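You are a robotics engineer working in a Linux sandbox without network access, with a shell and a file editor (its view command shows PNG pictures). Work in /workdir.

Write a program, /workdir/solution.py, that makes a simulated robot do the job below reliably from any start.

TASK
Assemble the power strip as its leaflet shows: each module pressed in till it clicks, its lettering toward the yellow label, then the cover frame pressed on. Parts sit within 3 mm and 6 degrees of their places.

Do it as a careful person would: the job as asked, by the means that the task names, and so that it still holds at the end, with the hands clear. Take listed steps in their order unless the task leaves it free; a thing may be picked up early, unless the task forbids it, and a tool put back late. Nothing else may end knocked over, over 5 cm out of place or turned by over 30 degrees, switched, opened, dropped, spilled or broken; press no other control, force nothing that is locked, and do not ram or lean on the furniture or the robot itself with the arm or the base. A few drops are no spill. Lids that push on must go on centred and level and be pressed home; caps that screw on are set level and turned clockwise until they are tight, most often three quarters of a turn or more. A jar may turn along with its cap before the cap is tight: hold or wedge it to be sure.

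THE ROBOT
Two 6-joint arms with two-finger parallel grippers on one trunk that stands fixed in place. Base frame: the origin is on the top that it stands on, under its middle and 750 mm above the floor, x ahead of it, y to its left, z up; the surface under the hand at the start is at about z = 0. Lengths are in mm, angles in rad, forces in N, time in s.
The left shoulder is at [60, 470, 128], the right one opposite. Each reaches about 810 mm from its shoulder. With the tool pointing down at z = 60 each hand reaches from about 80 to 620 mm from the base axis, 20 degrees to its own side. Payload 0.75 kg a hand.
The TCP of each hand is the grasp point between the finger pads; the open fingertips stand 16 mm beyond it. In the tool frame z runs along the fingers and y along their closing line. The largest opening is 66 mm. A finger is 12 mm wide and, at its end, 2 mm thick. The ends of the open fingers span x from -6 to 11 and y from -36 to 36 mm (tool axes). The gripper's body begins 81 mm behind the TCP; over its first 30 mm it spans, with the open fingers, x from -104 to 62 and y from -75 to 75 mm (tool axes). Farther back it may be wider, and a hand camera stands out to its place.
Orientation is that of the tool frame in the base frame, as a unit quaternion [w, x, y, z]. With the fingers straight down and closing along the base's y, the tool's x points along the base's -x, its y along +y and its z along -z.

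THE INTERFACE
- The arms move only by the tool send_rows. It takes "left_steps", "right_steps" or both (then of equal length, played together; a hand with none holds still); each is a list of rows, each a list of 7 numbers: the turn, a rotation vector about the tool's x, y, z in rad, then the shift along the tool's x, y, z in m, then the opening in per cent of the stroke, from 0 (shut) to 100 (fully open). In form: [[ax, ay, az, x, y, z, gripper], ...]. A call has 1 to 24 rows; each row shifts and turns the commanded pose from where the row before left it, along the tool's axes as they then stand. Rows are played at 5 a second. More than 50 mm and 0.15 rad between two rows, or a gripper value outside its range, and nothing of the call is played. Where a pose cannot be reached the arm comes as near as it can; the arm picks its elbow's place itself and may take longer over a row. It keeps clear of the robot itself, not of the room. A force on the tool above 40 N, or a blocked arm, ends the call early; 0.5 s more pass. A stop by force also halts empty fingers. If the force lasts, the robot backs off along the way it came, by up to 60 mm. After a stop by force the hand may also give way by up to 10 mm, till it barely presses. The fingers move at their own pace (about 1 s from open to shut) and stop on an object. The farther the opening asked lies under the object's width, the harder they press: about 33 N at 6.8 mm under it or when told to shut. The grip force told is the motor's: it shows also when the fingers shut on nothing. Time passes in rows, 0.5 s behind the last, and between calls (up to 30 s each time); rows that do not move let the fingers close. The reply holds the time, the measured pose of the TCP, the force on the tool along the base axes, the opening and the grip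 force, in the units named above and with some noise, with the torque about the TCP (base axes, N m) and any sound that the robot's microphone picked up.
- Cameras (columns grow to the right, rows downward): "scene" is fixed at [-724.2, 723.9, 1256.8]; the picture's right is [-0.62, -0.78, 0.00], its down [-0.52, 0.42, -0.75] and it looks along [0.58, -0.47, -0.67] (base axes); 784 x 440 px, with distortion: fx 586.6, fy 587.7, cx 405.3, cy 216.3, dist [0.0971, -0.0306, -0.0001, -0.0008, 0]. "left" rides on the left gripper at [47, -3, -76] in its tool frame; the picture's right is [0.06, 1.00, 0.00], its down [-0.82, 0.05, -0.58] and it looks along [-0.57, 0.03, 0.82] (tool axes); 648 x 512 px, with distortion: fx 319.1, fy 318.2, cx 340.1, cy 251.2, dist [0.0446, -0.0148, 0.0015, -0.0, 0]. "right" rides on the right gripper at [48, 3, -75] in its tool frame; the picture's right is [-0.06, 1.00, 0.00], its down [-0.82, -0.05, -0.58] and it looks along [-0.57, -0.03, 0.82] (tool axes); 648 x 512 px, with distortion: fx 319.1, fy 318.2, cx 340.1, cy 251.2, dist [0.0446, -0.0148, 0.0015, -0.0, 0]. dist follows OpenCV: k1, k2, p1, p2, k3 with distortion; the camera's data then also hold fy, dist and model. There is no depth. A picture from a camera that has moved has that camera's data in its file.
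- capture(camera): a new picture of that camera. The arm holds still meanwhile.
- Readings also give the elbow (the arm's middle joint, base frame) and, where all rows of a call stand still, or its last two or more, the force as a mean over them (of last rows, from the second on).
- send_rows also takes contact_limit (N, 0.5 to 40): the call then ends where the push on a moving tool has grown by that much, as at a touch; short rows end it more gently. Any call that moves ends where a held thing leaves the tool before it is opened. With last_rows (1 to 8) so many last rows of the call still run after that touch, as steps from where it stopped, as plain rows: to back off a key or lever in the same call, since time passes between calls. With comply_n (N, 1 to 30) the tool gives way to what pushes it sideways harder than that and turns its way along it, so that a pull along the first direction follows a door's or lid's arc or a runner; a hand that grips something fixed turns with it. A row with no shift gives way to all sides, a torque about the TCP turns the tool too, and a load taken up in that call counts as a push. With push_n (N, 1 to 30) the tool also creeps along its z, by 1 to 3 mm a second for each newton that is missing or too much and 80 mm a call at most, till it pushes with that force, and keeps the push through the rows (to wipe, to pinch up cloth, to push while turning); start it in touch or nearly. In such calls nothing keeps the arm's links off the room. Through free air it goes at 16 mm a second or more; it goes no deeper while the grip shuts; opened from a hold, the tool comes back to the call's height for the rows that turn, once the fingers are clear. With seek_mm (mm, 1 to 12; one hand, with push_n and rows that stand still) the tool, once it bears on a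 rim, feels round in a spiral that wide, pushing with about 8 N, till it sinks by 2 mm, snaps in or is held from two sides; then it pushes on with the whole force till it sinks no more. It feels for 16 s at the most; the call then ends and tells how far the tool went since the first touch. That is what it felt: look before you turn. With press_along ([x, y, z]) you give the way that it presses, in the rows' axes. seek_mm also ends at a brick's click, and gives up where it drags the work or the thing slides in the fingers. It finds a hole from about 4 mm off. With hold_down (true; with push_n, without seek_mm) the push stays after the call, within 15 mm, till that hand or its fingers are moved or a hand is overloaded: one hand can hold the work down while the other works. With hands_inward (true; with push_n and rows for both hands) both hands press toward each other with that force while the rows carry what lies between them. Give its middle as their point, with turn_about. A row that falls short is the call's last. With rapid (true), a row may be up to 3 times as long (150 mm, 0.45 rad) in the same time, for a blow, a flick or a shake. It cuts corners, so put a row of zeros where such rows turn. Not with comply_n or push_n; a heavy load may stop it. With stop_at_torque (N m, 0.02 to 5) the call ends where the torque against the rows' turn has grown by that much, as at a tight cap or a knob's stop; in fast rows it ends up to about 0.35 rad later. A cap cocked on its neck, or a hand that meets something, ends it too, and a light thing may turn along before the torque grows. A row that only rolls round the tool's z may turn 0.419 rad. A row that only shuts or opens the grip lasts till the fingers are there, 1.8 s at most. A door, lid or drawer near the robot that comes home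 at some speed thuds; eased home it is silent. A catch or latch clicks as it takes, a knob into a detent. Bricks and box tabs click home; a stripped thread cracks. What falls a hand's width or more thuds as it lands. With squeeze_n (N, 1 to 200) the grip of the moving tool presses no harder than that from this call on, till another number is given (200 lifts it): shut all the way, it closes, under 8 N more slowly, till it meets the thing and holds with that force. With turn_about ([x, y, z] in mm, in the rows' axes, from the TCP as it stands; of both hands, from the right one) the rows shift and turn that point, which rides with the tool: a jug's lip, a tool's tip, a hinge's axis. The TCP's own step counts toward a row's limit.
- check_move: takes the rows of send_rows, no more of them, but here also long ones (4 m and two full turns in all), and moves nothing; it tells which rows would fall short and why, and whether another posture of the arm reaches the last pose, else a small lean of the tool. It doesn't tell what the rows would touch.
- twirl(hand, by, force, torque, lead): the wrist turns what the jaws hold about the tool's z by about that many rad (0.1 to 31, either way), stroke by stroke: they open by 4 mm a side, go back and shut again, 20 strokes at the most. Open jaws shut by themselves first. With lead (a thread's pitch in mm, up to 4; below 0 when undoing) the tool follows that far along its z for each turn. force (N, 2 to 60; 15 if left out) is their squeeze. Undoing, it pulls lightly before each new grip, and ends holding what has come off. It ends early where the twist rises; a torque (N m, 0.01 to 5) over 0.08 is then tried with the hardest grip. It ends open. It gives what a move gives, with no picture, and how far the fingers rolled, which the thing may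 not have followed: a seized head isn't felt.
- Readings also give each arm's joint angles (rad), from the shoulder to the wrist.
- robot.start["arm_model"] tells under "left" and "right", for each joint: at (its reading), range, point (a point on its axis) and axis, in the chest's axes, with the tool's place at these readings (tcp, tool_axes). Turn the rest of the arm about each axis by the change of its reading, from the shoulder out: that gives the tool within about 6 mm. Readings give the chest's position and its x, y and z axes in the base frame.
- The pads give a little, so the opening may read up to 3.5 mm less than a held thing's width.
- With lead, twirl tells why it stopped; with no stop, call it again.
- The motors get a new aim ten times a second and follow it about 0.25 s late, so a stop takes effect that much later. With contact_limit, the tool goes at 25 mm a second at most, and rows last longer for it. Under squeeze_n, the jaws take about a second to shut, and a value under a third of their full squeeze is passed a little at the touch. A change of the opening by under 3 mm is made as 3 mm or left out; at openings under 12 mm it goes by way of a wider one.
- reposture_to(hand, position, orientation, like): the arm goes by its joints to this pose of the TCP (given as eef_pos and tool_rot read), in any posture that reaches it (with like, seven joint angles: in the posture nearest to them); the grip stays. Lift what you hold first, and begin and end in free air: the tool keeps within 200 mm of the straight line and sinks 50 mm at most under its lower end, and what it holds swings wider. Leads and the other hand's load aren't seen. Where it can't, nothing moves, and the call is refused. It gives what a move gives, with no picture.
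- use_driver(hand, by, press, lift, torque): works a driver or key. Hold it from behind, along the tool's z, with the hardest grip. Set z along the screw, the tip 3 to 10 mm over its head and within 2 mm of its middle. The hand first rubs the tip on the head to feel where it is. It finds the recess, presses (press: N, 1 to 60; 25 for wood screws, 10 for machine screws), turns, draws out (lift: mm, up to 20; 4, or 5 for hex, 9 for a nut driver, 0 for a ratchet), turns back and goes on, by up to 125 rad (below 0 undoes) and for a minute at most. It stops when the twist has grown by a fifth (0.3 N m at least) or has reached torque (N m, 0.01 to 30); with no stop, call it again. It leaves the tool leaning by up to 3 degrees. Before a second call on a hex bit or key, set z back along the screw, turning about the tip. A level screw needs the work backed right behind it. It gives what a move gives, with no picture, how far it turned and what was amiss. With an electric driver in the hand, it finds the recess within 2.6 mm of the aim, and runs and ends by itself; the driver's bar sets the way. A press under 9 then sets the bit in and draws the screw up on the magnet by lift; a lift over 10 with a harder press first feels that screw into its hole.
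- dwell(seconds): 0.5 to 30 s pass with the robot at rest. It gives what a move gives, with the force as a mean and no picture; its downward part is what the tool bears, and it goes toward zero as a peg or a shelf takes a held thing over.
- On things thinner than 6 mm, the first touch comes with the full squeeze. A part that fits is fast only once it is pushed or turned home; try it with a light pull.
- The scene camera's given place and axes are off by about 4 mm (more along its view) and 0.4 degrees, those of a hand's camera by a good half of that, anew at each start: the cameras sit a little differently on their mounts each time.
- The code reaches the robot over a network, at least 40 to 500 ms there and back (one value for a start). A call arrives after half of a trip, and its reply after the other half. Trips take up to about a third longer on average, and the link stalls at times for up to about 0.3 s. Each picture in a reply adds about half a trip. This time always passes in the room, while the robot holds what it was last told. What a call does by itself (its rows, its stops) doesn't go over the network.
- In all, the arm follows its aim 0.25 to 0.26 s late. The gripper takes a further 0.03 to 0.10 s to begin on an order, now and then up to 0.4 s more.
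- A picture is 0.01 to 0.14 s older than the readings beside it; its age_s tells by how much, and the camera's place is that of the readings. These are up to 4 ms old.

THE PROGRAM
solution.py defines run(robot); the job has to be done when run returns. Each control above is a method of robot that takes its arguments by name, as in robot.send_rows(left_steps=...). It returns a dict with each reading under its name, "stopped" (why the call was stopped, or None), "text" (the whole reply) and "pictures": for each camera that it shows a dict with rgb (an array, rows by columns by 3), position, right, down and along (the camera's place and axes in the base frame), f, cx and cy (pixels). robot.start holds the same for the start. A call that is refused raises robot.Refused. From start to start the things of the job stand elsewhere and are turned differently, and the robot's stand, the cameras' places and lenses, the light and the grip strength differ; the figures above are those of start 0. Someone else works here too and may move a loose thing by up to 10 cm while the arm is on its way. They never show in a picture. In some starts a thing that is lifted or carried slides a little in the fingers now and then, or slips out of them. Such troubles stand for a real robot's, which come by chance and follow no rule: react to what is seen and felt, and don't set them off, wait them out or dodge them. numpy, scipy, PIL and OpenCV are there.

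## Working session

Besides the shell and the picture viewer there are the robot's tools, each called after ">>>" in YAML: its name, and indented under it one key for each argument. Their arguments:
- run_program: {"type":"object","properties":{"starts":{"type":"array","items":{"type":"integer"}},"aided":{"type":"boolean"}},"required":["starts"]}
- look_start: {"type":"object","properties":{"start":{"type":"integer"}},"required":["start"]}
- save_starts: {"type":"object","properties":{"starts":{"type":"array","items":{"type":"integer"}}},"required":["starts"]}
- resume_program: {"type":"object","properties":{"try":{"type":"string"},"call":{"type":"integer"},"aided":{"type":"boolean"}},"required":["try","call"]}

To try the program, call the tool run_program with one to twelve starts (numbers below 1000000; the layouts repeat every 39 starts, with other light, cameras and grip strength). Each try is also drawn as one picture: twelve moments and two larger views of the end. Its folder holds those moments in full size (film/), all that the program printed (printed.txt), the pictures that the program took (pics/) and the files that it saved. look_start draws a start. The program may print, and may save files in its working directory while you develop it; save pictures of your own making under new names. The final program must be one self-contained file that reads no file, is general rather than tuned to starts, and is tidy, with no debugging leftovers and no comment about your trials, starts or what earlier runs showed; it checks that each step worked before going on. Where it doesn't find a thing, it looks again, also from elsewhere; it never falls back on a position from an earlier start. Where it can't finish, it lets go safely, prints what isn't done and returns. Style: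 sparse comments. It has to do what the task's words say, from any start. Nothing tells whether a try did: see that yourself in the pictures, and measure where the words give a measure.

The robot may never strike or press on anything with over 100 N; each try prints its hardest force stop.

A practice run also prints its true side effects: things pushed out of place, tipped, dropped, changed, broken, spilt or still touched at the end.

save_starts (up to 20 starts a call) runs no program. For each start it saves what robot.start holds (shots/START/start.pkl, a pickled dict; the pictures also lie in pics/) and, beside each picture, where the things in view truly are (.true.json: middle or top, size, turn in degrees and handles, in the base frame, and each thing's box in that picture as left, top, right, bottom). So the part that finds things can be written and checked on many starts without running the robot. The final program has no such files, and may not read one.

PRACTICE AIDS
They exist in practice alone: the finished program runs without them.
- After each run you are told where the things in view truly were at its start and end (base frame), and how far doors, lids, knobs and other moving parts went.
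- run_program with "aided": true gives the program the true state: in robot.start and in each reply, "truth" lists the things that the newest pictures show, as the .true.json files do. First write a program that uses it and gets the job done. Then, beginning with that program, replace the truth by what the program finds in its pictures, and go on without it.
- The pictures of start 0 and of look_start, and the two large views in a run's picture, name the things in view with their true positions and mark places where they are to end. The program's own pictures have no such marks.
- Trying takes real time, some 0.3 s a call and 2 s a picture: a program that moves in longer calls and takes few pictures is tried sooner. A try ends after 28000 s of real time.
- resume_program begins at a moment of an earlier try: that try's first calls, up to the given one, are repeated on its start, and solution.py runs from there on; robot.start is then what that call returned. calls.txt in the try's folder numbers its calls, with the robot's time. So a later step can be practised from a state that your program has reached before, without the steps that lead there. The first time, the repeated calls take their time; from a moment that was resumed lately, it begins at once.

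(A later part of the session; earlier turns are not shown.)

>>> run_program:
  starts: [4,2]
  aided: true

```text
start 4: the program ran to its end; ended at 312 s after 196 calls; force stops 0; side effects: none; picture: runs/009_start4/film.png
truly, at the start (base frame, mm): strip housing middle [253.0, -29.0, 15.0], turned -81.0 degrees; white socket module middle [119.0, -109.0, 13.0], turned -75.0 degrees; white socket module middle [159.0, -277.0, 13.0], turned -21.0 degrees; orange charger module middle [314.0, -206.0, 13.0], turned 19.0 degrees; white socket module middle [114.0, 0.0, 13.0], turned -60.0 degrees; blue data module middle [376.0, -331.0, 11.0], turned -148.0 degrees; blue data module middle [317.0, 180.0, 11.0], turned 60.0 degrees; cover frame middle [363.0, -14.0, 6.0], turned -88.0 degrees; power strip leaflet middle [529.0, 100.0, 133.0], turned -90.0 degrees
truly, at the end (base frame, mm): strip housing middle [253.0, -29.0, 15.0], turned -81.0 degrees; white socket module middle [237.0, 63.0, 29.0], turned -81.0 degrees; white socket module middle [245.0, 18.0, 29.0], turned -80.0 degrees; orange charger module middle [252.0, -27.0, 29.0], turned -80.0 degrees; white socket module middle [260.0, -73.0, 29.0], turned -81.0 degrees; blue data module middle [376.0, -331.0, 11.0], turned -148.0 degrees; blue data module middle [317.0, 180.0, 11.0], turned 60.0 degrees; cover frame middle [363.0, -14.0, 6.0], turned -88.0 degrees; power strip leaflet middle [529.0, 100.0, 133.0], turned -90.0 degrees; tea towel middle [446.0, 465.0, 3.0], its own corners [[320.0, 565.0, 1.0], [319.0, 559.0, 3.0], [327.0, 560.0, 4.0], [330.0, 563.0, 7.0]], 26% lying open

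start 2: the program ran to its end; ended at 96 s after 31 calls; force stops 0; side effects: none; picture: runs/009_start2/film.png
truly, at the start (base frame, mm): strip housing middle [108.0, -3.0, 15.0], turned 82.0 degrees; white socket module middle [198.0, -34.0, 13.0], turned 97.0 degrees; white socket module middle [274.0, -119.0, 13.0], turned 146.0 degrees; orange charger module middle [445.0, -364.0, 13.0], turned 29.0 degrees; white socket module middle [198.0, 172.0, 13.0], turned 109.0 degrees; blue data module middle [132.0, -337.0, 11.0], turned -175.0 degrees; blue data module middle [240.0, 104.0, 11.0], turned -106.0 degrees; cover frame middle [377.0, -24.0, 6.0], turned -94.0 degrees; power strip leaflet middle [529.0, 100.0, 133.0], turned -90.0 degrees; tea towel middle [446.0, 465.0, 3.0], its own corners [[320.0, 565.0, 1.0], [319.0, 559.0, 3.0], [327.0, 560.0, 4.0], [330.0, 563.0, 7.0]], 26% lying open
truly, at the end (base frame, mm): strip housing middle [108.0, -3.0, 15.0], turned 82.0 degrees; white socket module middle [176.0, -104.0, 13.0], turned 95.0 degrees; white socket module middle [274.0, -119.0, 13.0], turned 146.0 degrees; orange charger module middle [445.0, -364.0, 13.0], turned 29.0 degrees; white socket module middle [198.0, 172.0, 13.0], turned 109.0 degrees; blue data module middle [132.0, -337.0, 11.0], turned -175.0 degrees; blue data module middle [240.0, 104.0, 11.0], turned -106.0 degrees; cover frame middle [377.0, -24.0, 6.0], turned -94.0 degrees; power strip leaflet middle [529.0, 100.0, 133.0], turned -90.0 degrees; tea towel middle [446.0, 465.0, 3.0], its own corners [[320.0, 565.0, 1.0], [319.0, 559.0, 3.0], [327.0, 560.0, 4.0], [330.0, 563.0, 7.0]], 26% lying open
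```

```bash
cd /workdir && ls && cat runs/009_start4/out.txt | cut -c1-260 | head -150
```

```text
__pycache__
build.sh
dev
mont.py
pics
runs
shots
solution.py
src
start0
tab.py
v
  gap 66.0 66.0 0.1
  gap 66.0 66.0 0.0
white 0 left tilt 12.0 direct True
  gap 60 60.0 0.0
  see w0.84 w0.71
  #35 settle True [ 0.1 -0.1 -0.1 -0.1 -0.4 -0.6] F [  2.6 -18.   -3. ]
  #38 settle True [ 0.1  0.1 -0.  -0.3 -0.3  0.4] F [-1.6 18.8 -0.2]
  gap 0 40.8 32.5
  #41 hold [ 0.7  1.4  0.8  1.1 -0.5 -0.5]
  #43 hold [-0.3 -0.1 -0.1 -0.3  0.   0.5]
  see h0.72 c0.82 w0.88 o0.71 b0.78
  #49 settle True [ 0.  -0.1 -0.1  0.4  0.3 -0.2] F [ 3.1 -7.  -5.3]
  #50 hold [-0.8  0.  -0.6 -0.2 -0.   0.4]
  see h0.73 c0.83 o0.72 b0.77
  #54 settle True [ 0.2 -0.  -0.1 -0.4  0.3  0.4] F [ 4.  -9.1 -3.5]
  gap 56 55.8 0.0
  truth [('wh', [237.0, 64.0, 38.0], -80.0, 2), ('wh', [159.0, -277.0, 13.0], -21.0, 0), ('wh', [114.0, 0.0, 13.0], -60.0, 0)]
  gap 0 0.0 26.2
  #62 settle True [-0.1 -0.1 -0.   0.1 -0.5 -0.2] F [ 1.5 -2.4  5.7]
  #63 l {'push_n': 5, 'press_along': [0.0014419391960382227, -0.0012706854029062235, 0.9999981530832752]} None [] F [ 0.7 -2.1  9.3] z 65.7
   off [-0.  -0.4  0.1 -0.3 -1.2 -7.2]
  #64 l {'push_n': 12, 'press_along': [0.007077624718791357, -0.0008608670836272758, 0.9999745827450838]} None [] F [ 1.8 -3.8 16.9] z 64.6
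   off [-0.2 -0.7  0.2 -1.3 -1.6 -6.1]
  #65 l {'push_n': 20, 'press_along': [0.012952055762119954, -0.003258756212303545, 0.9999108084021714]} None [] F [-1.1  2.1 22.5] z 63.1
   off [-0.3 -1.1  0.1 -1.4 -1.4 -4.6]
  #66 l {'push_n': 30, 'press_along': [0.018838968676139253, -0.005587665239056144, 0.999806916987673]} None ['heard: snap'] F [ 0.3  5.  35.1] z 59.0
   off [-0.5 -1.4 -0.1 -0.3  0.1 -0.5]
  gap 66 66.0 0.0
  truth [('st', [253.0, -29.0, 15.0], -81.0, 0), ('wh', [237.0, 63.0, 29.0], -80.0, 0), ('wh', [159.0, -277.0, 13.0], -21.0, 0), ('wh', [114.0, 0.0, 13.0], -60.0, 0)]
white 1 right tilt 0.0 direct True
  gap 60 60.0 0.1
  see w0.89 b0.71
  #74 settle True [ 0.5 -0.2  0.3  0.3 -0.1 -0.5] F [ 0.5 -0.2  5.4]
  #79 settle True [-0.1  0.  -0.  -0.1 -0.   0. ] F [ 5.   7.7 -2.8]
  gap 0 40.8 32.7
  #82 hold [-0.2 -1.3  0.1  0.1  0.1  0.3]
  #84 hold [ 0.7  0.4  0.2 -0.  -0.1  0.6]
  see h0.86 c0.78 w0.80 o0.81 b0.87
  #90 settle True [ 0.1 -0.1 -0.1 -0.3  0.2 -0.5] F [ 7.7 18.  -1.3]
  #91 hold [-0.5 -0.3 -0.2 -0.  -0.1 -0. ]
  see h0.87 c0.84 o0.81
  #96 settle True [ 0.   0.   0.1 -0.1 -0.6 -0.1] F [-1.2 -2.8  2.2]
  gap 56 55.8 0.0
  truth [('wh', [237.0, 63.0, 29.0], -81.0, 0), ('wh', [245.0, 18.0, 38.0], -81.0, 1), ('wh', [114.0, 0.0, 13.0], -60.0, 0)]
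  gap 0 0.0 25.3
  #105 settle True [ 0.  -0.1 -0.   0.8  0.6  0.2] F [ 4.2 12.6  3.6]
  #106 r {'push_n': 5, 'press_along': [0.0013961321911367733, 8.891592723771135e-06, 0.9999990253674472]} None [] F [ 4.2  9.4 11.6] z 63.8
   off [-0.6  0.6 -0.   1.9  2.6 -5.3]
  #107 r {'push_n': 12, 'press_along': [-0.010537068095814235, -0.010784523653201773, 0.9998863256618313]} None [] F [ 2.2  5.5 15.1] z 63.5
   off [-0.8  0.9 -0.1  2.   2.7 -5. ]
  #108 r {'push_n': 20, 'press_along': [-0.015963957151647164, -0.014026489388711287, 0.9997741793362582]} None [] F [-0.6 -2.2 22.3] z 63.4
   off [-1.   1.2 -0.1  2.   2.8 -4.9]
  #109 r {'push_n': 30, 'press_along': [-0.02138911369975324, -0.017265013541408046, 0.9996221411726304]} None ['heard: snap'] F [-2.2 -8.  33.5] z 57.9
   off [-1.1  1.6  0.1  2.4  1.8  0.6]
  gap 66 65.6 0.1
  truth [('st', [253.0, -29.0, 15.0], -81.0, 0), ('wh', [237.0, 63.0, 29.0], -81.0, 0), ('wh', [245.0, 18.0, 29.0], -80.0, 0), ('wh', [114.0, 0.0, 13.0], -60.0, 0)]
white 3 right tilt 12.0 direct True
  gap 60 59.6 0.0
  see w0.74
  #118 settle True [-0.1 -0.2 -0.  -0.9  0.3 -0.1] F [-0.4 -0.6  3.4]
  #119 settle True [-0.1  0.1  0.1 -0.2  0.   0.5] F [0.1 1.3 4.5]
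  gap 0 40.8 33.2
  #122 hold [ 0.  -1.1  0.  -0.7  0.  -0.1]
  #124 hold [ 0.1 -0.1 -0.2  0.1  0.1  0.1]
  see h0.91 c0.79
  #129 settle True [-0.1  0.1 -0.1 -0.3  0.2 -0.3] F [ 2.2  2.6 -3.6]
  #130 hold [-0.3  0.   0.2  0.2  0.   0.3]
  see h0.87 c0.75
  #136 settle False [ 0.2 -0.2 -0.  -1.8 -1.1 -2.2] F [-1.5 -0.7 -6.8]
  gap 56 55.8 0.0
  truth [('wh', [237.0, 63.0, 29.0], -81.0, 0), ('wh', [245.0, 18.0, 29.0], -80.0, 0), ('wh', [260.0, -73.0, 39.0], -81.0, 2)]
  gap 0 0.0 23.1
  #147 settle True [-0.  -0.2 -0.1 -0.7  0.2 -0.5] F [0.5 0.7 7.5]
  #148 r {'push_n': 5, 'press_along': [0.002905758424934189, -0.0001713179721964741, 0.9999957636000907]} None [] F [ 0.4  1.2 10.2] z 67.3
   off [-0.  -0.2 -0.1 -0.7  0.1 -8.8]
  #149 r {'push_n': 12, 'press_along': [0.002915666216610331, -0.00019934813439727436, 0.999995729566299]} None [] F [ 1.   1.6 15.2] z 62.8
   off [ 0.2 -0.4 -0.1 -1.1 -1.8 -4.3]
  #150 r {'push_n': 20, 'press_along': [0.006880745208052469, 0.004196814604262578, 0.9999675205188213]} None ['heard: snap'] F [-0.2 -1.4 24.4] z 58.5
   off [ 0.2 -0.6 -0.1 -0.6 -0.5 -0. ]
  #151 r {'push_n': 30, 'press_along': [0.009784868172427888, 0.00431417760288297, 0.9999428204784805]} None [] F [-3.8 -6.4 34.4] z 58.3
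   off [ 0.4 -0.7  0.1 -0.7 -0.6  0.2]
  gap 66 66.0 0.1
  truth [('st', [253.0, -29.0, 15.0], -81.0, 0), ('wh', [237.0, 63.0, 29.0], -81.0, 0), ('wh', [245.0, 18.0, 29.0], -80.0, 0), ('wh', [260.0, -73.0, 29.0], -81.0, 0)]
orange 2 right tilt 0.0 direct True
  gap 60 60.0 0.1
  see h0.81 o0.79
  #158 settle True [ 0.1  0.3  0.2 -0.4  0.1 -0.9] F [1.5 0.6 5.1]
  #163 settle True [ 0.2  0.1 -0.   0.1 -0.6 -0.4] F [-5.6 -5.6  0.4]
  gap 0 40.8 33.7
  #166 hold [ 0.6  1.1 -0.1  0.5 -0.2  1.1]
  #168 hold [-0.4 -0.2  0.1  0.2 -0.1  0.1]
  see c0.79
  #174 settle False [-0.1 -0.4 -0.1 -1.1  0.5 -2.1] F [-1.5 -3.  -0.4]
  #175 hold [ 0.2 -0.1  0.  -0.   0.  -0. ]
  see c0.71
  #179 settle True [-0.2  0.   0.  -0.2 -0.5 -0.3] F [-1.3 -2.3 -5.6]
  gap 56 55.8 0.1
  truth [('or', [252.0, -27.0, 38.0], -81.0, 1)]
  gap 0 0.0 22.9
  #189 settle True [ 0.3 -0.1  0.1 -0.3 -0.6 -0.3] F [-1.  -3.   4.3]
  #190 r {'push_n': 5, 'press_along': [0.0020495747601642802, 0.005313352479510786, 0.9999837836328801]} None [] F [ 0.9  0.4 10.2] z 65.4
   off [ 0.7 -0.5 -0.1 -1.6 -2.2 -6.9]
  #191 r {'push_n': 12, 'press_along': [0.008540274740823982, 0.012844730199396151, 0.999881031229944]} None [] F [-0.4 -1.7 15. ] z 64.9
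   off [ 0.7 -0.5  0.1 -1.5 -2.3 -6.4]
  #192 r {'push_n': 20, 'press_along': [0.008566863752953206, 0.012868853593343131, 0.9998804935854242]} None [] F [-1.5 -5.1 23.2] z 64.2
   off [ 0.9 -0.8  0.1 -1.1 -2.  -5.7]
  #193 r {'push_n': 30, 'press_along': [0.014059239833005627, 0.0161051457746659, 0.9997714549110185]} None ['heard: snap'] F [-3.8 -9.3 32.5] z 58.6
   off [ 0.9 -0.8  0.2 -1.4 -1.3 -0.1]
  gap 66 65.6 0.0
  truth [('st', [253.0, -29.0, 15.0], -81.0, 0), ('or', [252.0, -27.0, 29.0], -80.0, 0)]
Traceback (most recent call last):
  File "solution.py", line 1430, in run
    if not p.faced and k!='cover': J.inspect(p)
                                   ~~~~~~~~~^^^
  File "solution.py", line 1302, in inspect
    arm, tool = plan_look(self.world, where[:3, 3], facing, [view.camera[:3, 3] for view in views])
                ~~~~~~~~~^^^^^^^^^^^^^^^^^^^^^^^^^^^^^^^^^^^^^^^^^^^^^^^^^^^^^^^^^^^^^^^^^^^^^^^^^^
  File "solution.py", line 1196, in plan_look
    boxes = [Solid(where, size) for where, size in world.hiding(EYE, None)] + robot_solids(world.arms)
                                                   ~~~~~~~~~~~~^^^^^^^^^^^
  File "solution.py", line 954, in hiding
    and not (other is self.housing and part.kind == 'cover')]
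                                       ^^^^^^^^^
AttributeError: 'NoneType' object has no attribute 'kind'
```

```bash
cd /workdir && wc -l src/*.py dev/*.py && cat src/a_geom.py src/d_arm.py
```

```text
   130 src/a_geom.py
   113 src/b_model.py
   186 src/c_view.py
   144 src/d_arm.py
   102 src/e_space.py
   144 src/f_find.py
    52 src/g_calibrate.py
   205 src/h_world.py
   141 src/i_plan.py
   157 src/j_job.py
    49 dev/base.py
    33 dev/collect.py
    13 dev/data.py
   129 dev/ef.py
    23 dev/ex2.py
    11 dev/ex3.py
    20 dev/ex4.py
    28 dev/ex5.py
    19 dev/hook.py
    44 dev/lib.py
    19 dev/t1.py
    10 dev/t10.py
    19 dev/t11.py
    10 dev/t12.py
    21 dev/t13.py
     3 dev/t14.py
    16 dev/t15.py
    15 dev/t16.py
    16 dev/t17.py
    10 dev/t18.py
    18 dev/t19.py
    32 dev/t2.py
    17 dev/t20.py
    11 dev/t21.py
    29 dev/t22.py
    12 dev/t3.py
    15 dev/t4.py
    35 dev/t5.py
    24 dev/t6.py
    47 dev/t7.py
    19 dev/t8.py
     7 dev/t9.py
    21 dev/trace.py
  2169 total
"""Assemble the modular power strip: sockets, charger, data modules, then the cover frame.

The hand cameras fit edge models to the parts. Those fits also calibrate the arms' joint offsets
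as the work goes on. Lengths are in mm; poses are 4x4 matrices.
"""
import functools
import itertools

import cv2
import numpy as np
from scipy.sparse.csgraph import dijkstra

# The leaflet's layout in the housing's frame. The yellow label and the lettering face -y.
BAYS = [('white', -94.0), ('white', -48.0), ('orange', -2.0), ('white', 44.0), ('blue', 79.5), ('blue', 104.5)]
ORDER = ['white', 'orange', 'blue']
SIZE = {'white': (42, 42, 26), 'orange': (42, 42, 26), 'blue': (21, 42, 26),
        'housing': (248, 58, 30), 'cover': (248, 58, 12)}
PLAY, BAY_DEPTH = 0.7, 14.0
# Marks on a module's face: x0, x1, y0, y1, shade, whether its edges are sharp.
MARKS = {'white': [(-7.4, -5.2, -9, -1, -1, True), (5.2, 7.4, -9, -1, -1, True),
                   (-2.5, 2.5, 6.5, 11.5, -1, False), (-13, 13, -16.5, -12, -0.25, False)],
         'orange': [(-6.5, 6.5, -2.5, 2.5, -1, True), (-6.5, 6.5, 7.5, 12.5, -1, True),
                    (-5.7, 5.7, 0, 1.8, 0, False), (-5.7, 5.7, 10, 11.8, 0, False),
                    (-8.5, 8.5, -16.5, -12, 0.6, False)],
         'blue': [(-5.75, 5.75, 2, 10.7, -1, False), (-2.5, 2.5, 10.7, 14, -1, False),
                  (-7.7, 7.7, -17, -12.5, 0.8, False)]}
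LEAFLET_WIDTH, LEAFLET_HEIGHT, LEAFLET_LEAN, LEAFLET_DEPTH = 420.0, 265.0, 134.0, 193.0

# A finger's outline in the tool frame (y from the pad outward): the tip's corners and two edges.
FINGER = np.array([[8.2, 0.6, 17.6], [-1.7, 0.1, 16.3], [-25.2, 6.6, -48.6], [17.9, 21.8, -31.0]])
TIP = np.array([3.0, 0.0, 16.5])
STROKE = 66.0
EYE = np.eye(4)


class Failed(Exception):
    """A step did not work; the caller may try again."""


def pose(rotation=None, position=(0, 0, 0)):
    T = np.eye(4)
    if rotation is not None:
        T[:3, :3] = rotation
    T[:3, 3] = position
    return T


def shift(x, y, z):
    return pose(None, (x, y, z))


def from_vec(v):
    return pose(cv2.Rodrigues(np.array(v[:3], float))[0], v[3:])


def to_vec(T):
    return np.r_[cv2.Rodrigues(T[:3, :3].copy())[0].ravel(), T[:3, 3]]


def turn(axis, degrees):
    return from_vec(np.eye(6)['xyz'.index(axis)] * np.radians(degrees))


def inv(T):
    return pose(T[:3, :3].T, -T[:3, :3].T @ T[:3, 3])


def apply(T, points):
    return np.asarray(points) @ T[:3, :3].T + T[:3, 3]


def adjoint(T):
    A = np.kron(np.eye(2), T[:3, :3])
    A[3:, :3] = np.cross(T[:3, 3], T[:3, :3].T).T
    return A


def quaternion_pose(q, position):
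    q = np.array(q, float) / np.linalg.norm(q)
    K = np.cross(q[1:], np.eye(3)).T
    return pose(np.eye(3) + 2 * q[0] * K + 2 * K @ K, position)


def angle(T):
    return np.degrees(np.arccos(np.clip((np.trace(T[:3, :3]) - 1) / 2, -1, 1)))


def distance(A, B):
    return np.linalg.norm(A[:3, 3] - B[:3, 3])


def raised(T, height):
    return shift(0, 0, height) @ T


def up_axis(T):
    return int(np.argmax(abs(T[2, :3])))


def levelled(T):
    """The nearest pose that has one of its axes vertical."""
    k = up_axis(T)
    correction = from_vec(np.r_[np.cross(T[:3, k] * np.sign(T[2, k]), [0, 0, 1]), 0, 0, 0])
    R = correction[:3, :3] @ T[:3, :3]
    return pose(R, T[:3, 3])


def pointing_down(x, y, z, yaw, tilt=0.0):
    """A tool pose; yaw 0 has the camera on the -x side, and a positive tilt lifts the camera."""
    return shift(x, y, z) @ turn('z', yaw) @ turn('y', 180 + tilt)


def corners(size):
    return np.array(list(itertools.product((-0.5, 0.5), repeat=3))) * size


def spread(degrees, mm):
    return np.diag(np.r_[np.radians(np.ones(3) * degrees), np.ones(3) * mm] ** 2)



def ramp(values, zero, one):
    return np.clip((values - zero) / (one - zero), 0, 1)


def resting(kind, T):
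    """The pose set down on the table, on the face that is lowest."""
    T = levelled(T)
    T[2, 3] = SIZE[kind][up_axis(T)] / 2
    return T

UPPER_ARM, FOREARM, HAND = np.array([59.5, 0.0, 300.0]), 300.0, 199.6
JOINT_LOW = np.array([-3.0, -1.75, 0.56, -2.9, 0.3, -2.92])
JOINT_HIGH = np.array([3.0, 1.18, 2.9, 2.9, 2.1, 2.92])
HALF_SLACK = np.array([3, 10, 7, 4, 4, 4]) / 1000
RESOLUTION = np.array([1.2, 1.2, 1.5, 2.5, 2.5, 2.5]) / 1000


def spins(axis, angles):
    i, j = (axis + 1) % 3, (axis + 2) % 3
    T = np.zeros(np.shape(angles) + (4, 4)) + EYE
    T[..., i, i] = T[..., j, j] = np.cos(angles)
    T[..., j, i] = np.sin(angles)
    T[..., i, j] = -T[..., j, i]
    return T


class Linkage:
    """An arm's kinematics, for one posture or many at once."""
    AXES = (2, 1, 1, 2, 1, 2)

    def __init__(self, shoulder):
        self.shoulder = np.array(shoulder, float)
        self.links = [shift(*shoulder), EYE, shift(*UPPER_ARM), shift(0, 0, FOREARM), EYE, EYE]

    def frames(self, q):
        frames, T = [], EYE
        for k, axis in enumerate(self.AXES):
            T = T @ self.links[k] @ spins(axis, np.asarray(q)[..., k])
            frames.append(T)
        return frames + [T @ shift(0, 0, HAND)]

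    def forward(self, q):
        return self.frames(q)[-1]

    def inverse(self, tool):
        w = tool[..., :3, 3] - HAND * tool[..., :3, 2] - self.shoulder
        upper, kink = np.linalg.norm(UPPER_ARM), np.arctan2(UPPER_ARM[0], UPPER_ARM[2])
        bend = np.arccos(np.clip(((w * w).sum(-1) - upper ** 2 - FOREARM ** 2) / (2 * upper * FOREARM), -1, 1))
        swing = np.arctan2(w[..., 1], w[..., 0])
        lean = (np.arctan2(np.hypot(w[..., 0], w[..., 1]), w[..., 2])
                - np.arctan2(FOREARM * np.sin(bend), upper + FOREARM * np.cos(bend)))
        M = spins(1, -lean - bend) @ spins(2, -swing) @ tool
        return np.stack([swing, lean - kink, bend + kink, np.arctan2(M[..., 1, 2], M[..., 0, 2]),
                         np.arccos(np.clip(M[..., 2, 2], -1, 1)), np.arctan2(M[..., 2, 1], -M[..., 2, 0])], -1)

    def twists(self, q):
        """Each joint's motion (turn, shift) in the base frame."""
        frames = self.frames(q)
        axes = np.array([T[:3, axis] for T, axis in zip(frames, self.AXES)])
        return np.c_[axes, np.cross([T[:3, 3] for T in frames[:6]], axes)].T


class Arm:
    """One arm. q are its readings; adding the offsets gives the true joint angles."""

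    def __init__(self, robot, side):
        start = robot.start
        self.robot, self.side, self.sign = robot, side, 1 if side == 'left' else -1
        self.linkage = Linkage(np.add(start['chest position'], start['arm_model'][side]['point'][1]))
        self.offsets, self.lag, self.opening = np.zeros(6), np.zeros(6), 100.0
        self.read(start)
        self.given_mount = inv(self.linkage.forward(self.q)) @ View(start['pictures'][side]).read
        self.mount = self.given_mount

    def read(self, reply):
        side = self.side
        self.q = self.linkage.inverse(quaternion_pose(reply[side + '_tool_rot'], reply[side + '_eef_pos']))
        self.gap, self.grip = reply[side + '_finger_gap'], reply[side + '_grip_force']
        self.force, self.text = np.array(reply[side + '_force']), reply['text']

    @property
    def tool(self):
        return self.linkage.forward(self.q + self.offsets)

    def posture(self, tool):
        return self.linkage.inverse(tool) - self.offsets

    @staticmethod
    def allows(q):
        return ((q >= JOINT_LOW) & (q <= JOINT_HIGH)).all(-1)

    def send(self, rows, **options):
        for k in range(0, len(rows), 24):
            steps = [[float(v) for v in row] + [self.opening] for row in rows[k:k + 24]]
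            reply = self.robot.send_rows(**{self.side + '_steps': steps}, **options)
            self.read(reply)
            if reply['stopped']:
                return reply['stopped']
        return None

    def follow(self, postures, rest=2, **options):
        """Play postures; a joint that reverses is first taken through its slack."""
        path = np.vstack([self.q, postures])
        before, lag = self.q, self.lag
        aims = [before + lag]
        for previous, q in zip(path, path[1:]):
            step = np.where(abs(q - previous) > RESOLUTION / 2, q - previous, path[-1] - before)
            lag = np.where(abs(step) > RESOLUTION, np.sign(step) * HALF_SLACK, lag)
            aims.append(q + lag)
        poses, rows = self.linkage.forward(np.array(aims)), []
        for a, b in zip(poses, poses[1:]):
            v = to_vec(inv(a) @ b)
            parts = int(max(np.linalg.norm(v[:3]) / 0.148, np.linalg.norm(v[3:]) / 49)) + 1
            rows += [np.r_[v[:3], v[3:] @ from_vec(v * k / parts)[:3, :3] / 1000] / parts for k in range(parts)]
        stopped = self.send(rows + [np.zeros(6)] * rest, **options)
        self.lag = np.zeros(6) if stopped else np.clip(aims[-1] - self.q, -HALF_SLACK, HALF_SLACK)
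        return stopped

    def swing(self, q):
        """The postures on the way to q, all joints moving evenly."""
        samples = self.linkage.forward(np.linspace(self.q, q, 6))
        steps = [to_vec(inv(a) @ b) for a, b in zip(samples, samples[1:])]
        count = int(5 * max(max(np.linalg.norm(v[:3]) / 0.135, np.linalg.norm(v[3:]) / 42) for v in steps)) + 1
        return np.linspace(self.q, q, count + 1)[1:]

    def line(self, target, pace):
        """The postures on a straight way to the tool pose, pace mm apart."""
        start = self.tool
        v = to_vec(inv(start) @ target)
        count = int(max(np.linalg.norm(v[:3]) / 0.1, np.linalg.norm(v[3:]) / pace)) + 1
        return self.posture(np.array([start @ from_vec(v * (k + 1) / count) for k in range(count)]))

    def settle(self, target, tolerance, tries=5):
        """Nudge the joints till the tool stands at the target."""
        for _ in range(tries):
            error = inv(target) @ self.tool
            if distance(error, EYE) < tolerance and angle(error) < tolerance / 2:
                return True
            if self.follow([self.posture(target)]):
                break
        return distance(target, self.tool) < tolerance

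    def set_gap(self, gap, **options):
        self.opening = float(np.clip(100 * gap / STROKE, 0, 100))
        self.send([np.zeros(6)] * 2, **options)

    def look(self):
        view = View(self.robot.capture(camera=self.side)['pictures'][self.side])
        view.arm, view.gap = self, self.gap
        view.q = self.q = self.linkage.inverse(view.read @ inv(self.given_mount))
        view.mask_fingers(inv(self.mount), self.gap)
        return view
```

```bash
cd /workdir && cat src/b_model.py src/c_view.py src/e_space.py
```

```text
class Model:
    """Points along a part's edges. An edge is (from, to, normal, other normal, role, darker side)."""

    def __init__(self, edges, step, solids=()):
        rows, roles = [], []
        for a, b, n1, n2, role, dark in edges:
            a, b = np.array(a, float), np.array(b, float)
            length = np.linalg.norm(b - a)
            n = max(1, int((length - 1.5) / step))
            for t in 0.75 + (np.arange(n) + 0.5) / n * (length - 1.5):
                rows.append([a + (b - a) * t / length, (b - a) / length, n1, n2, dark])
                roles.append(role)
        self.points, self.along, self.n1, self.n2, self.dark = np.array(rows, float).transpose(1, 0, 2)
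        self.outline, self.fold = np.array(roles) == 'outline', np.array(roles) == 'fold'
        self.step = step
        self.solids = np.array(solids, float).reshape(-1, 2, 3)

    def facing(self, eye):
        sight = eye - self.points
        sight /= np.linalg.norm(sight, axis=1)[:, None]
        a, b = (sight * self.n1).sum(1), (sight * self.n2).sum(1)
        shown = np.select([self.outline, self.fold], [(a > 0) != (b > 0), np.minimum(a, b) > 0.2], np.maximum(a, b) > 0.15)
        return shown & ~behind(eye, self.points, self.solids)


def behind(eye, points, boxes):
    """Which points one of the boxes (low corner, high corner) hides from the eye."""
    d = (eye - points)[:, None] + 1e-9
    a = (boxes[:, 0] + 0.15 - points[:, None]) / d
    b = (boxes[:, 1] - 0.15 - points[:, None]) / d
    near, far = np.minimum(a, b).max(2), np.maximum(a, b).min(2)
    return ((near < far) & (far > 0) & (near < 1)).any(1)


UP, NONE = (0, 0, 1), (0, 0, 0)
SIDES = np.array([(0, -1, 0), (1, 0, 0), (0, 1, 0), (-1, 0, 0)], float)


def ring(x0, x1, y0, y1, z):
    return np.array([(x0, y0, z), (x1, y0, z), (x1, y1, z), (x0, y1, z)], float)


def ring_edges(ring_, shade=0):
    return [(ring_[i], ring_[(i + 1) % 4], UP, UP, 'line', SIDES[i] * shade) for i in range(4)]


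def wall_edges(top, outward, depth):
    """The upper and lower edges of four walls, which look darker than what lies beside them."""
    edges, drop = [], np.array([0, 0, depth])
    for a, b, normal in zip(top, np.roll(top, -1, 0), SIDES * outward):
        edges.append((a, b, UP, normal, 'line', -np.array(UP)))
        if depth:
            edges.append((a - drop, b - drop, normal, normal, 'line', UP))
    return edges


def module_rings(kind, bottom=2.0, top=0.7):
    x, y, z = np.array(SIZE[kind]) / 2
    return [ring(c - x, x - c, c - y, y - c, h) for c, h in ((bottom, -z), (0, bottom - z), (0, z - top), (top, z))]


def module_model(kind, marked):
    """A chamfered box; without marks it is the same whichever way up it lies."""
    rings = module_rings(kind) if marked else module_rings(kind, 0.8, 0.8)
    edges = []
    for i, j in ((0, 1), (1, 2), (2, 3), (3, 0)):
        normals = [[-np.array(UP), (SIDES[s] - UP) * 0.707, SIDES[s], (SIDES[s] + UP) * 0.707, UP] for s in (i, j)]
        edges += [(r[i], r[j], normals[0][k], normals[0][k + 1], 'outline', NONE) for k, r in enumerate(rings)]
        edges += [(rings[1][j], rings[2][j], SIDES[i], SIDES[j], role, NONE) for role in ('outline', 'fold')]
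        for middle, face in (((rings[0] + rings[1]) / 2, -np.array(UP)), ((rings[2] + rings[3]) / 2, UP)):
            edges.append((middle[i], middle[j], SIDES[i], face, 'fold', NONE))
    for x0, x1, y0, y1, shade, sharp in MARKS[kind] if marked else ():
        if sharp:
            edges += ring_edges(ring(x0, x1, y0, y1, SIZE[kind][2] / 2), shade)
    return Model(edges, 1.5)


def strip_model(kind):
    """The housing or the cover: a bar with one opening per module."""
    x, y, z = np.array(SIZE[kind]) / 2
    inner = SIZE['white'][1] / 2 + PLAY
    spans = [(c - SIZE[k][0] / 2 - PLAY, c + SIZE[k][0] / 2 + PLAY) for k, c in BAYS]
    walls = np.r_[-x, np.ravel(spans), x].reshape(-1, 2)
    solids = [((a, -y, -z), (b, y, z)) for a, b in walls] + [((-x, -y, -z), (x, -inner, z)), ((-x, inner, -z), (x, y, z))]
    edges = wall_edges(ring(-x, x, -y, y, z), 1, 2 * z)
    for a, b in spans:
        edges += wall_edges(ring(a, b, -inner, inner, z), -1, 2 * z if kind == 'cover' else 0)
    if kind == 'housing':
        floor = z - BAY_DEPTH
        solids.append(((-x, -y, -z), (x, y, floor)))
        for (_, c), side in itertools.product(BAYS, (-9, 9)):
            edges += ring_edges(ring(c - 6.15, c + 6.15, side - 1.65, side + 1.65, floor + 0.55), 1)
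    return Model(edges, 2.5, solids)


def finger_outline(gap, side):
    return (FINGER + [0, gap / 2, 0]) * [1, side, 1]


def finger_model(gap):
    edges = []
    for side in (-1, 1):
        f = finger_outline(gap, side)
        edges += [(f[a], f[b], (1, 0, -1), (1, 0, -1), 'line', (f.mean(0) - f[a]) / 30)
                  for a, b in ((0, 1), (1, 2), (0, 3))]
    return Model(edges, 1.5)


MODELS = {kind: module_model(kind, True) for kind in ORDER}
MODELS.update({kind: strip_model(kind) for kind in ('housing', 'cover')})
BLANKS = {kind: module_model(kind, False) for kind in ORDER}


class Fit:
    """A part's pose in the camera's frame, its information matrix and the share of edges found."""

    def __init__(self, seen, information, quality, count):
        self.seen, self.information, self.quality, self.count = seen, information, quality, count
        self.merit = quality * count ** 0.15


class View:
    def __init__(self, picture):
        self.rgb = np.asarray(picture['rgb'])
        self.focal = np.array([picture['f'], picture.get('fy', picture['f'])], float)
        self.centre = np.array([picture['cx'], picture['cy']], float)
        self.dist = np.array(picture.get('dist', np.zeros(5)), float)
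        u, _, v = np.linalg.svd(np.c_[picture['right'], picture['down'], picture['along']])
        self.read = pose(u @ v, picture['position'])
        self.height, self.width = self.rgb.shape[:2]
        self.image = cv2.GaussianBlur(np.sqrt(self.rgb.astype(np.float32) / 255 + 0.02), (0, 0), 0.7)
        self.noise = np.median(np.linalg.norm(np.diff(self.image[::4], axis=1), axis=2))
        self.mask = np.zeros((self.height, self.width), np.uint8)

    @property
    def camera(self):
        return self.arm.linkage.forward(self.q + self.arm.offsets) @ self.arm.mount

    def project(self, points):
        xy = points[..., :2] / np.maximum(points[..., 2:], 1)
        x, y = xy[..., 0], xy[..., 1]
        r = np.minimum(x * x + y * y, 2.2)
        k1, k2, p1, p2, k3 = self.dist
        g = 1 + r * (k1 + r * (k2 + r * k3))
        return np.stack([x * g + 2 * p1 * x * y + p2 * (r + 2 * x * x),
                         y * g + p1 * (r + 2 * y * y) + 2 * p2 * x * y], -1) * self.focal + self.centre

    def rays(self, pixels):
        flat = (np.array(pixels, float).reshape(-1, 1, 2) - self.centre) / self.focal
        flat = cv2.undistortPoints(flat, np.eye(3), self.dist).reshape(-1, 2)
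        return np.c_[flat, np.ones(len(flat))]

    def onto_plane(self, camera, pixels, height):
        d = self.rays(pixels) @ camera[:3, :3].T
        return camera[:3, 3] + d * ((height - camera[2, 3]) / np.minimum(d[:, 2], -0.02))[:, None]

    @staticmethod
    def sample(image, pixels):
        grid = pixels.astype(np.float32).reshape(len(pixels), -1, 2)
        values = cv2.remap(image, grid, None, cv2.INTER_LINEAR, borderMode=cv2.BORDER_REPLICATE)
        return values.reshape(pixels.shape[:-1] + image.shape[2:])

    def shows(self, points):
        """Which points (camera frame) lie in the picture and clear of the fingers."""
        p = self.project(points)
        limit = np.array([self.width - 1, self.height - 1])
        inside = ((p > 3) & (p < limit - 3)).all(-1) & (points[..., 2] > 20)
        p = np.clip(p, 0, limit).astype(int)
        return inside & (self.mask[p[..., 1], p[..., 0]] == 0)

    def mask_fingers(self, tool, gap):
        self.mask[:] = 0
        for side in (-1, 1):
            f = finger_outline(gap, side)
            near, far, far_end, near_end = self.project(apply(tool, f))
            outline = [near, far, far_end, far + (far_end - far) * 3, (self.centre[0] + side * 900, 1200),
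                       near + (near_end - near) * 4, near_end]
            cv2.fillPoly(self.mask, [np.round(outline).astype(np.int32)], 1)
        self.mask = cv2.dilate(self.mask, np.ones((9, 9), np.uint8))

    def tones(self):
        """Per pixel, how much it looks like the table and like each kind of module (0 to 1)."""
        log = np.log(cv2.GaussianBlur(self.rgb.astype(np.float32), (0, 0), 1.2) + 8)
        tone = np.dstack([log.mean(2), log[..., 2] - log[..., :2].mean(2), log[..., 0] - log[..., 1]])
        table = tone[::4, ::4][self.mask[::4, ::4] == 0]
        table = table[(table[:, 0] > np.percentile(table[:, 0], 80) - 0.5) & (table[:, 2] < np.median(table[:, 2]) + 0.15)]
        table = table[abs(table[:, 1] - np.percentile(table[:, 1], 20)) < 0.04]
        light, cool, red = (tone - np.median(table, 0)).transpose(2, 0, 1)
        return {'table': ramp(cool, 0.18, 0.09) * ramp(light, -0.85, -0.6) * ramp(red, 0.25, 0.15),
                'white': ramp(cool, 0.07, 0.16) * ramp(cool, 0.55, 0.4) * ramp(light, -0.75, -0.5),
                'orange': ramp(red, 0.15, 0.35) * ramp(cool, -0.1, -0.3),
                'blue': ramp(cool, 0.42, 0.62) * ramp(red, -0.12, -0.26)}

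    def visible(self, model, seen, others):
        """others: boxes (pose in the camera's frame, size) that may hide the model."""
        points = apply(seen, model.points)
        ok = model.facing(inv(seen)[:3, 3]) & self.shows(points)
        for box, size in others:
            half = np.array(size) / 2
            ok &= ~behind(inv(box)[:3, 3], apply(inv(box), points), np.array([[-half, half]]))
        return np.flatnonzero(ok)

    def profiles(self, model, seen, index, reach):
        """Edge strength across each model point, in steps of half a pixel."""
        points = model.points[index]
        at = self.project(apply(seen, points))
        along = self.project(apply(seen, points + model.along[index])) - at
        density = np.minimum(np.linalg.norm(along, axis=1) * model.step / 4, 1)
        along /= np.linalg.norm(along, axis=1)[:, None] + 1e-9
        normal = np.c_[-along[:, 1], along[:, 0]]
        darker = np.sign(((self.project(apply(seen, points + model.dark[index])) - at) * normal).sum(1))
        sight = inv(seen)[:3, 3] - points
        darker *= (sight * model.n2[index]).sum(1) > 0.1 * np.linalg.norm(sight, axis=1)
        offsets = np.arange(-reach - 1, reach + 1.1, 0.5)
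        grid = (at[:, None, None] + offsets[:, None, None] * normal[:, None, None]
                + np.array([-1.5, 0, 1.5])[:, None] * along[:, None, None])
        line = self.sample(self.image, grid).mean(2)
        step = line[:, 2:] - line[:, :-2]
        strength = np.linalg.norm(step, axis=2) * (step.sum(2) * darker[:, None] <= 0)
        return at, normal, offsets[1:-1], strength, density

    def jacobian(self, seen, points, normal):
        p = apply(seen, points)
        n = normal * self.focal / p[:, 2:]
        g = np.c_[n, -(n * p[:, :2]).sum(1) / p[:, 2]] @ seen[:3, :3]
        return np.c_[np.cross(points, g), g]

    def search(self, model, seen, others, reach, axis):
        """The best of a grid of shifts, turns about one of the model's axes, and distances."""
        index = self.visible(model, seen, others)
        if len(index) < 12:
            return seen
        index = index[::1 + len(index) // 200]
        at, normal, offsets, strength, _ = self.profiles(model, seen, index, reach + 10)
        around = cv2.blur(strength, (15, 1))
        score = cv2.blur(strength / (strength + around + 2 * self.noise + 0.005), (3, 1))
        pivot = model.points[index].mean(0)
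        J = self.jacobian(seen, model.points[index], normal) @ adjoint(shift(*pivot))
        centre = apply(seen, pivot)
        moves = np.zeros((6, 4))
        moves[3:, :3] = seen[:3, :3].T @ np.c_[np.eye(3)[:, :2] * centre[2] / self.focal, centre]
        moves[axis, 3] = 1
        moves[:, 2:] /= np.percentile(abs(J @ moves[:, 2:]), 90, axis=0) + 1e-6
        slide, bend = np.arange(-reach, reach + 0.1, 1 + reach // 12), np.linspace(-1, 1, 5) * min(reach / 2, 5)
        grid = np.stack(np.meshgrid(slide, slide, bend, bend), -1).reshape(-1, 4).astype(np.float32)
        column = np.rint((grid @ (J @ moves).T.astype(np.float32) - offsets[0]) * 2).astype(np.int32)
        total = score[np.arange(len(index)), np.clip(column, 0, len(offsets) - 1)].mean(1)
        best = grid[np.argmax(total - 0.01 * (grid ** 2).sum(1) / reach ** 2)]
        return seen @ shift(*pivot) @ from_vec(moves @ best) @ shift(*-pivot)

    def track(self, model, seen, covariance, reach=0, others=(), axis=2):
        """Fit the model's edges, starting up to reach pixels away from them."""
        start, prior = seen, np.linalg.inv(covariance)
        if reach:
            seen = self.search(model, seen, others, reach, axis)
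        for radius in (4, 3, 2, 2):
            index = self.visible(model, seen, others)
            if len(index) < 12:
                return Fit(seen, np.zeros((6, 6)), 0.0, len(index))
            at, normal, offsets, strength, density = self.profiles(model, seen, index, radius)
            left, middle, right = strength[:, :-2], strength[:, 1:-1], strength[:, 2:]
            merit = ((middle >= left) & (middle > right)) * np.sqrt(np.minimum(middle, 0.06)) \
                * np.exp(-(offsets[1:-1] / radius) ** 2)
            peak = np.arange(len(index)), merit.argmax(1)
            a, b, c = left[peak], middle[peak], right[peak]
            found = offsets[1:-1][peak[1]] + 0.25 * np.clip((a - c) / np.minimum(a - 2 * b + c, -1e-9), -1, 1)
            trust = np.clip((b - 1.5 * self.noise - 0.003) / 0.025, 0, 1) * (merit[peak] > 0)
            target, points, scale = at + found[:, None] * normal, model.points[index], radius / 4
            for _ in range(3):
                error = ((target - self.project(apply(seen, points))) * normal).sum(1)
                J = self.jacobian(seen, points, normal)
                weight = 0.3 * density * trust / (scale ** 2 + error ** 2)
                information = J.T @ (J * weight[:, None])
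                gradient = J.T @ (weight * error) - prior @ to_vec(inv(start) @ seen)
                seen = seen @ from_vec(np.linalg.solve(information + prior, gradient))
        tolerance = np.hypot(0.7, 0.25 * self.focal[0] / np.median(apply(seen, points)[:, 2]))
        return Fit(seen, information, np.mean(np.exp(-(error / tolerance) ** 2) * (trust > 0.1)), len(index))

    def face_match(self, kind, seen):
        """How well the module's face shows its marks there (0 to 1); None if that face is out of sight."""
        x, y, z = np.array(SIZE[kind]) / 2
        gx, gy = np.meshgrid(np.arange(2 - x, x - 1.9, 0.5), np.arange(2 - y, y - 1.9, 0.5))
        points = apply(seen, np.stack([gx, gy, np.full_like(gx, z)], -1))
        centre, shown = apply(seen, (0, 0, z)), self.shows(points)
        mm_per_pixel = centre[2] / self.focal[0]
        slant = -centre @ seen[:3, 2] / np.linalg.norm(centre)
        if slant < 0.25 or mm_per_pixel / slant > 2.5 or shown.mean() < 0.75:
            return None
        marks = np.zeros(gx.shape, np.float32)
        for x0, x1, y0, y1, shade, _ in MARKS[kind]:
            marks[(gx >= x0) & (gx <= x1) & (gy >= y0) & (gy <= y1)] = shade
        grey = self.sample(self.image, self.project(points)).mean(2)
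        a, b = (cv2.GaussianBlur(m, (0, 0), s) - cv2.GaussianBlur(m, (0, 0), 12)
                for m, s in ((grey / grey.mean(), 2), (marks, np.hypot(2, 2.5 * mm_per_pixel / slant))))
        a, b = a[shown], b[shown]
        return float(np.mean(a * b) / (b.std() * np.hypot(a.std(), 0.02)))


class Solid:
    """A box, its upright edges rounded by the radius."""

    def __init__(self, where, size, radius=0.0):
        self.inverse, self.half, self.radius = inv(where), np.array(size) / 2, radius
        self.centre, self.bound = where[:3, 3], np.linalg.norm(self.half) + radius

    def distance(self, points):
        d = abs(apply(self.inverse, points)) - self.half
        across = np.linalg.norm(np.maximum(d[..., :2], 0), axis=-1) + np.minimum(d[..., :2].max(-1), 0) - self.radius
        return np.hypot(np.maximum(across, 0), np.maximum(d[..., 2], 0)) + np.minimum(np.maximum(across, d[..., 2]), 0)


def robot_solids(arms):
    """The camera mast and the arms' bases."""
    solids = [Solid(EYE, (0, 0, 130), 52), Solid(EYE, (0, 0, 230), 34),
              Solid(shift(0, 0, 100) @ turn('y', -18) @ shift(0, 0, 300), (0, 0, 600), 22)]
    for arm in arms:
        base = shift(*arm.linkage.shoulder[:2], 0)
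        solids += [Solid(base, (0, 0, 30), 104), Solid(base, (0, 0, 330), 62)]
    return solids


def leaflet_solid(foot):
    """foot: the middle of the leaflet's lower edge, with x pointing behind it."""
    length, thick = np.hypot(LEAFLET_HEIGHT, LEAFLET_LEAN), 120
    face = foot @ turn('y', np.degrees(np.arctan2(LEAFLET_LEAN, LEAFLET_HEIGHT)))
    return Solid(face @ shift(thick / 2 - 3, 0, length / 2), (thick, LEAFLET_WIDTH + 10, length + 6))


def hand_spheres(gap):
    """Rows of x, y, z, radius in the tool frame."""
    spheres = [(45, 0, -92, 28), (-82, 0, -125, 36), (-45, 0, -135, 32)] + [(0, 0, z, 42) for z in (-135, -168, -200)]
    spheres += [(x, y, z, 5) for x in (-25, 25) for y in np.linspace(-75, 75, 7) for z in (-81, -111)]
    for side, up in itertools.product((-1, 1), (0, 5, 11, 18, 26, 36, 47, 60, 72, 85)):
        low, high, outer = max(-2 - 0.37 * up, -28), min(8.5 + 0.27 * up, 28), min(2 + 0.43 * up, 24)
        spheres += [(x, side * (gap / 2 + y), TIP[2] - up, up / 25)
                    for x in (low, high) for y in ((0.1 * up, outer) if up < 20 else (outer,))]
    return np.array(spheres)


def load_spheres(held, size):
    axes = [np.linspace(-s / 2, s / 2, int(s / 18) + 2) for s in size]
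    points = np.array([p for p in itertools.product(*axes) if (abs(np.array(p)) * 2 > np.array(size) - 0.1).sum() > 1])
    return np.c_[apply(held, points), np.zeros(len(points))]


def clearance(arm, postures, spheres, solids, table=True):
    """For each posture, how far hand and forearm stay from the solids and the table (60 mm at most)."""
    frames = arm.linkage.frames(np.reshape(postures, (-1, 6)) + arm.offsets)
    tool, elbow = frames[-1], frames[2]
    forearm = np.array([(0, 0, z, 38) for z in np.linspace(0, FOREARM, 8)[:-1]])
    points = np.concatenate([s[:, :3] @ T[:, :3, :3].transpose(0, 2, 1) + T[:, None, :3, 3]
                             for T, s in ((tool, spheres), (elbow, forearm))], 1)
    radii = np.r_[spheres[:, 3], forearm[:, 3]]
    room = np.minimum((points[..., 2] - radii).min(1) if table else np.full(len(points), 60), 60.0)
    for solid in solids:
        near = np.nonzero(((points - solid.centre) ** 2).sum(2) < (solid.bound + radii + 60) ** 2)
        np.minimum.at(room, near[0], solid.distance(points[near]) - radii[near[1]])
    return room


def find_route(arm, goal, spheres, solids, margin=14.0):
    """Postures to swing through to reach the goal, the shortest clear way; None if there is none."""
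    start = arm.q
    ends = clearance(arm, [start, goal], spheres, solids)

    def clear(a, b):
        path = np.linspace(a, b, int(abs(b - a) @ [600, 500, 400, 250, 250, 130] / 20) + 3)
        needed = np.minimum(margin, np.minimum(*(end - 2 + 60 * abs(path - q).sum(1)
                                                 for end, q in zip(ends, (start, goal)))))
        return (clearance(arm, path, spheres, solids) > needed).all()

    if clear(start, goal):
        return [goal]
    tools = [raised(arm.linkage.forward(q + arm.offsets), rise) for q in (start, goal) for rise in (40, 100, 180)]
    stops = [arm.posture(T) for T in tools]
    for x, y, z in itertools.product((150, 230, 310), (-60, 70, 200, 330), (140, 240)):
        stop = arm.posture(pointing_down(x, y * arm.sign, z, 0))
        stops += [np.r_[stop[:5], roll] for roll in (start[5], goal[5])]
    stops = np.array(stops)
    stops = stops[arm.allows(stops) & (clearance(arm, stops, spheres, solids) > margin)]
    nodes = np.vstack([start, goal, stops])
    cost = (abs(nodes[:, None] - nodes) * [3, 3, 2, 1, 1, 0.5]).sum(2) + 0.5
    checked = set()
    for _ in range(150):
        previous = dijkstra(cost, indices=0, return_predecessors=True)[1]
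        if previous[1] < 0:
            break
        chain = [1]
        while chain[0]:
            chain.insert(0, previous[chain[0]])
        for a, b in zip(chain, chain[1:]):
            if (a, b) not in checked and not clear(nodes[a], nodes[b]):
                cost[a, b] = cost[b, a] = np.inf
                break
            checked.add((a, b))
        else:
            return list(nodes[chain[1:]])
    return None
```

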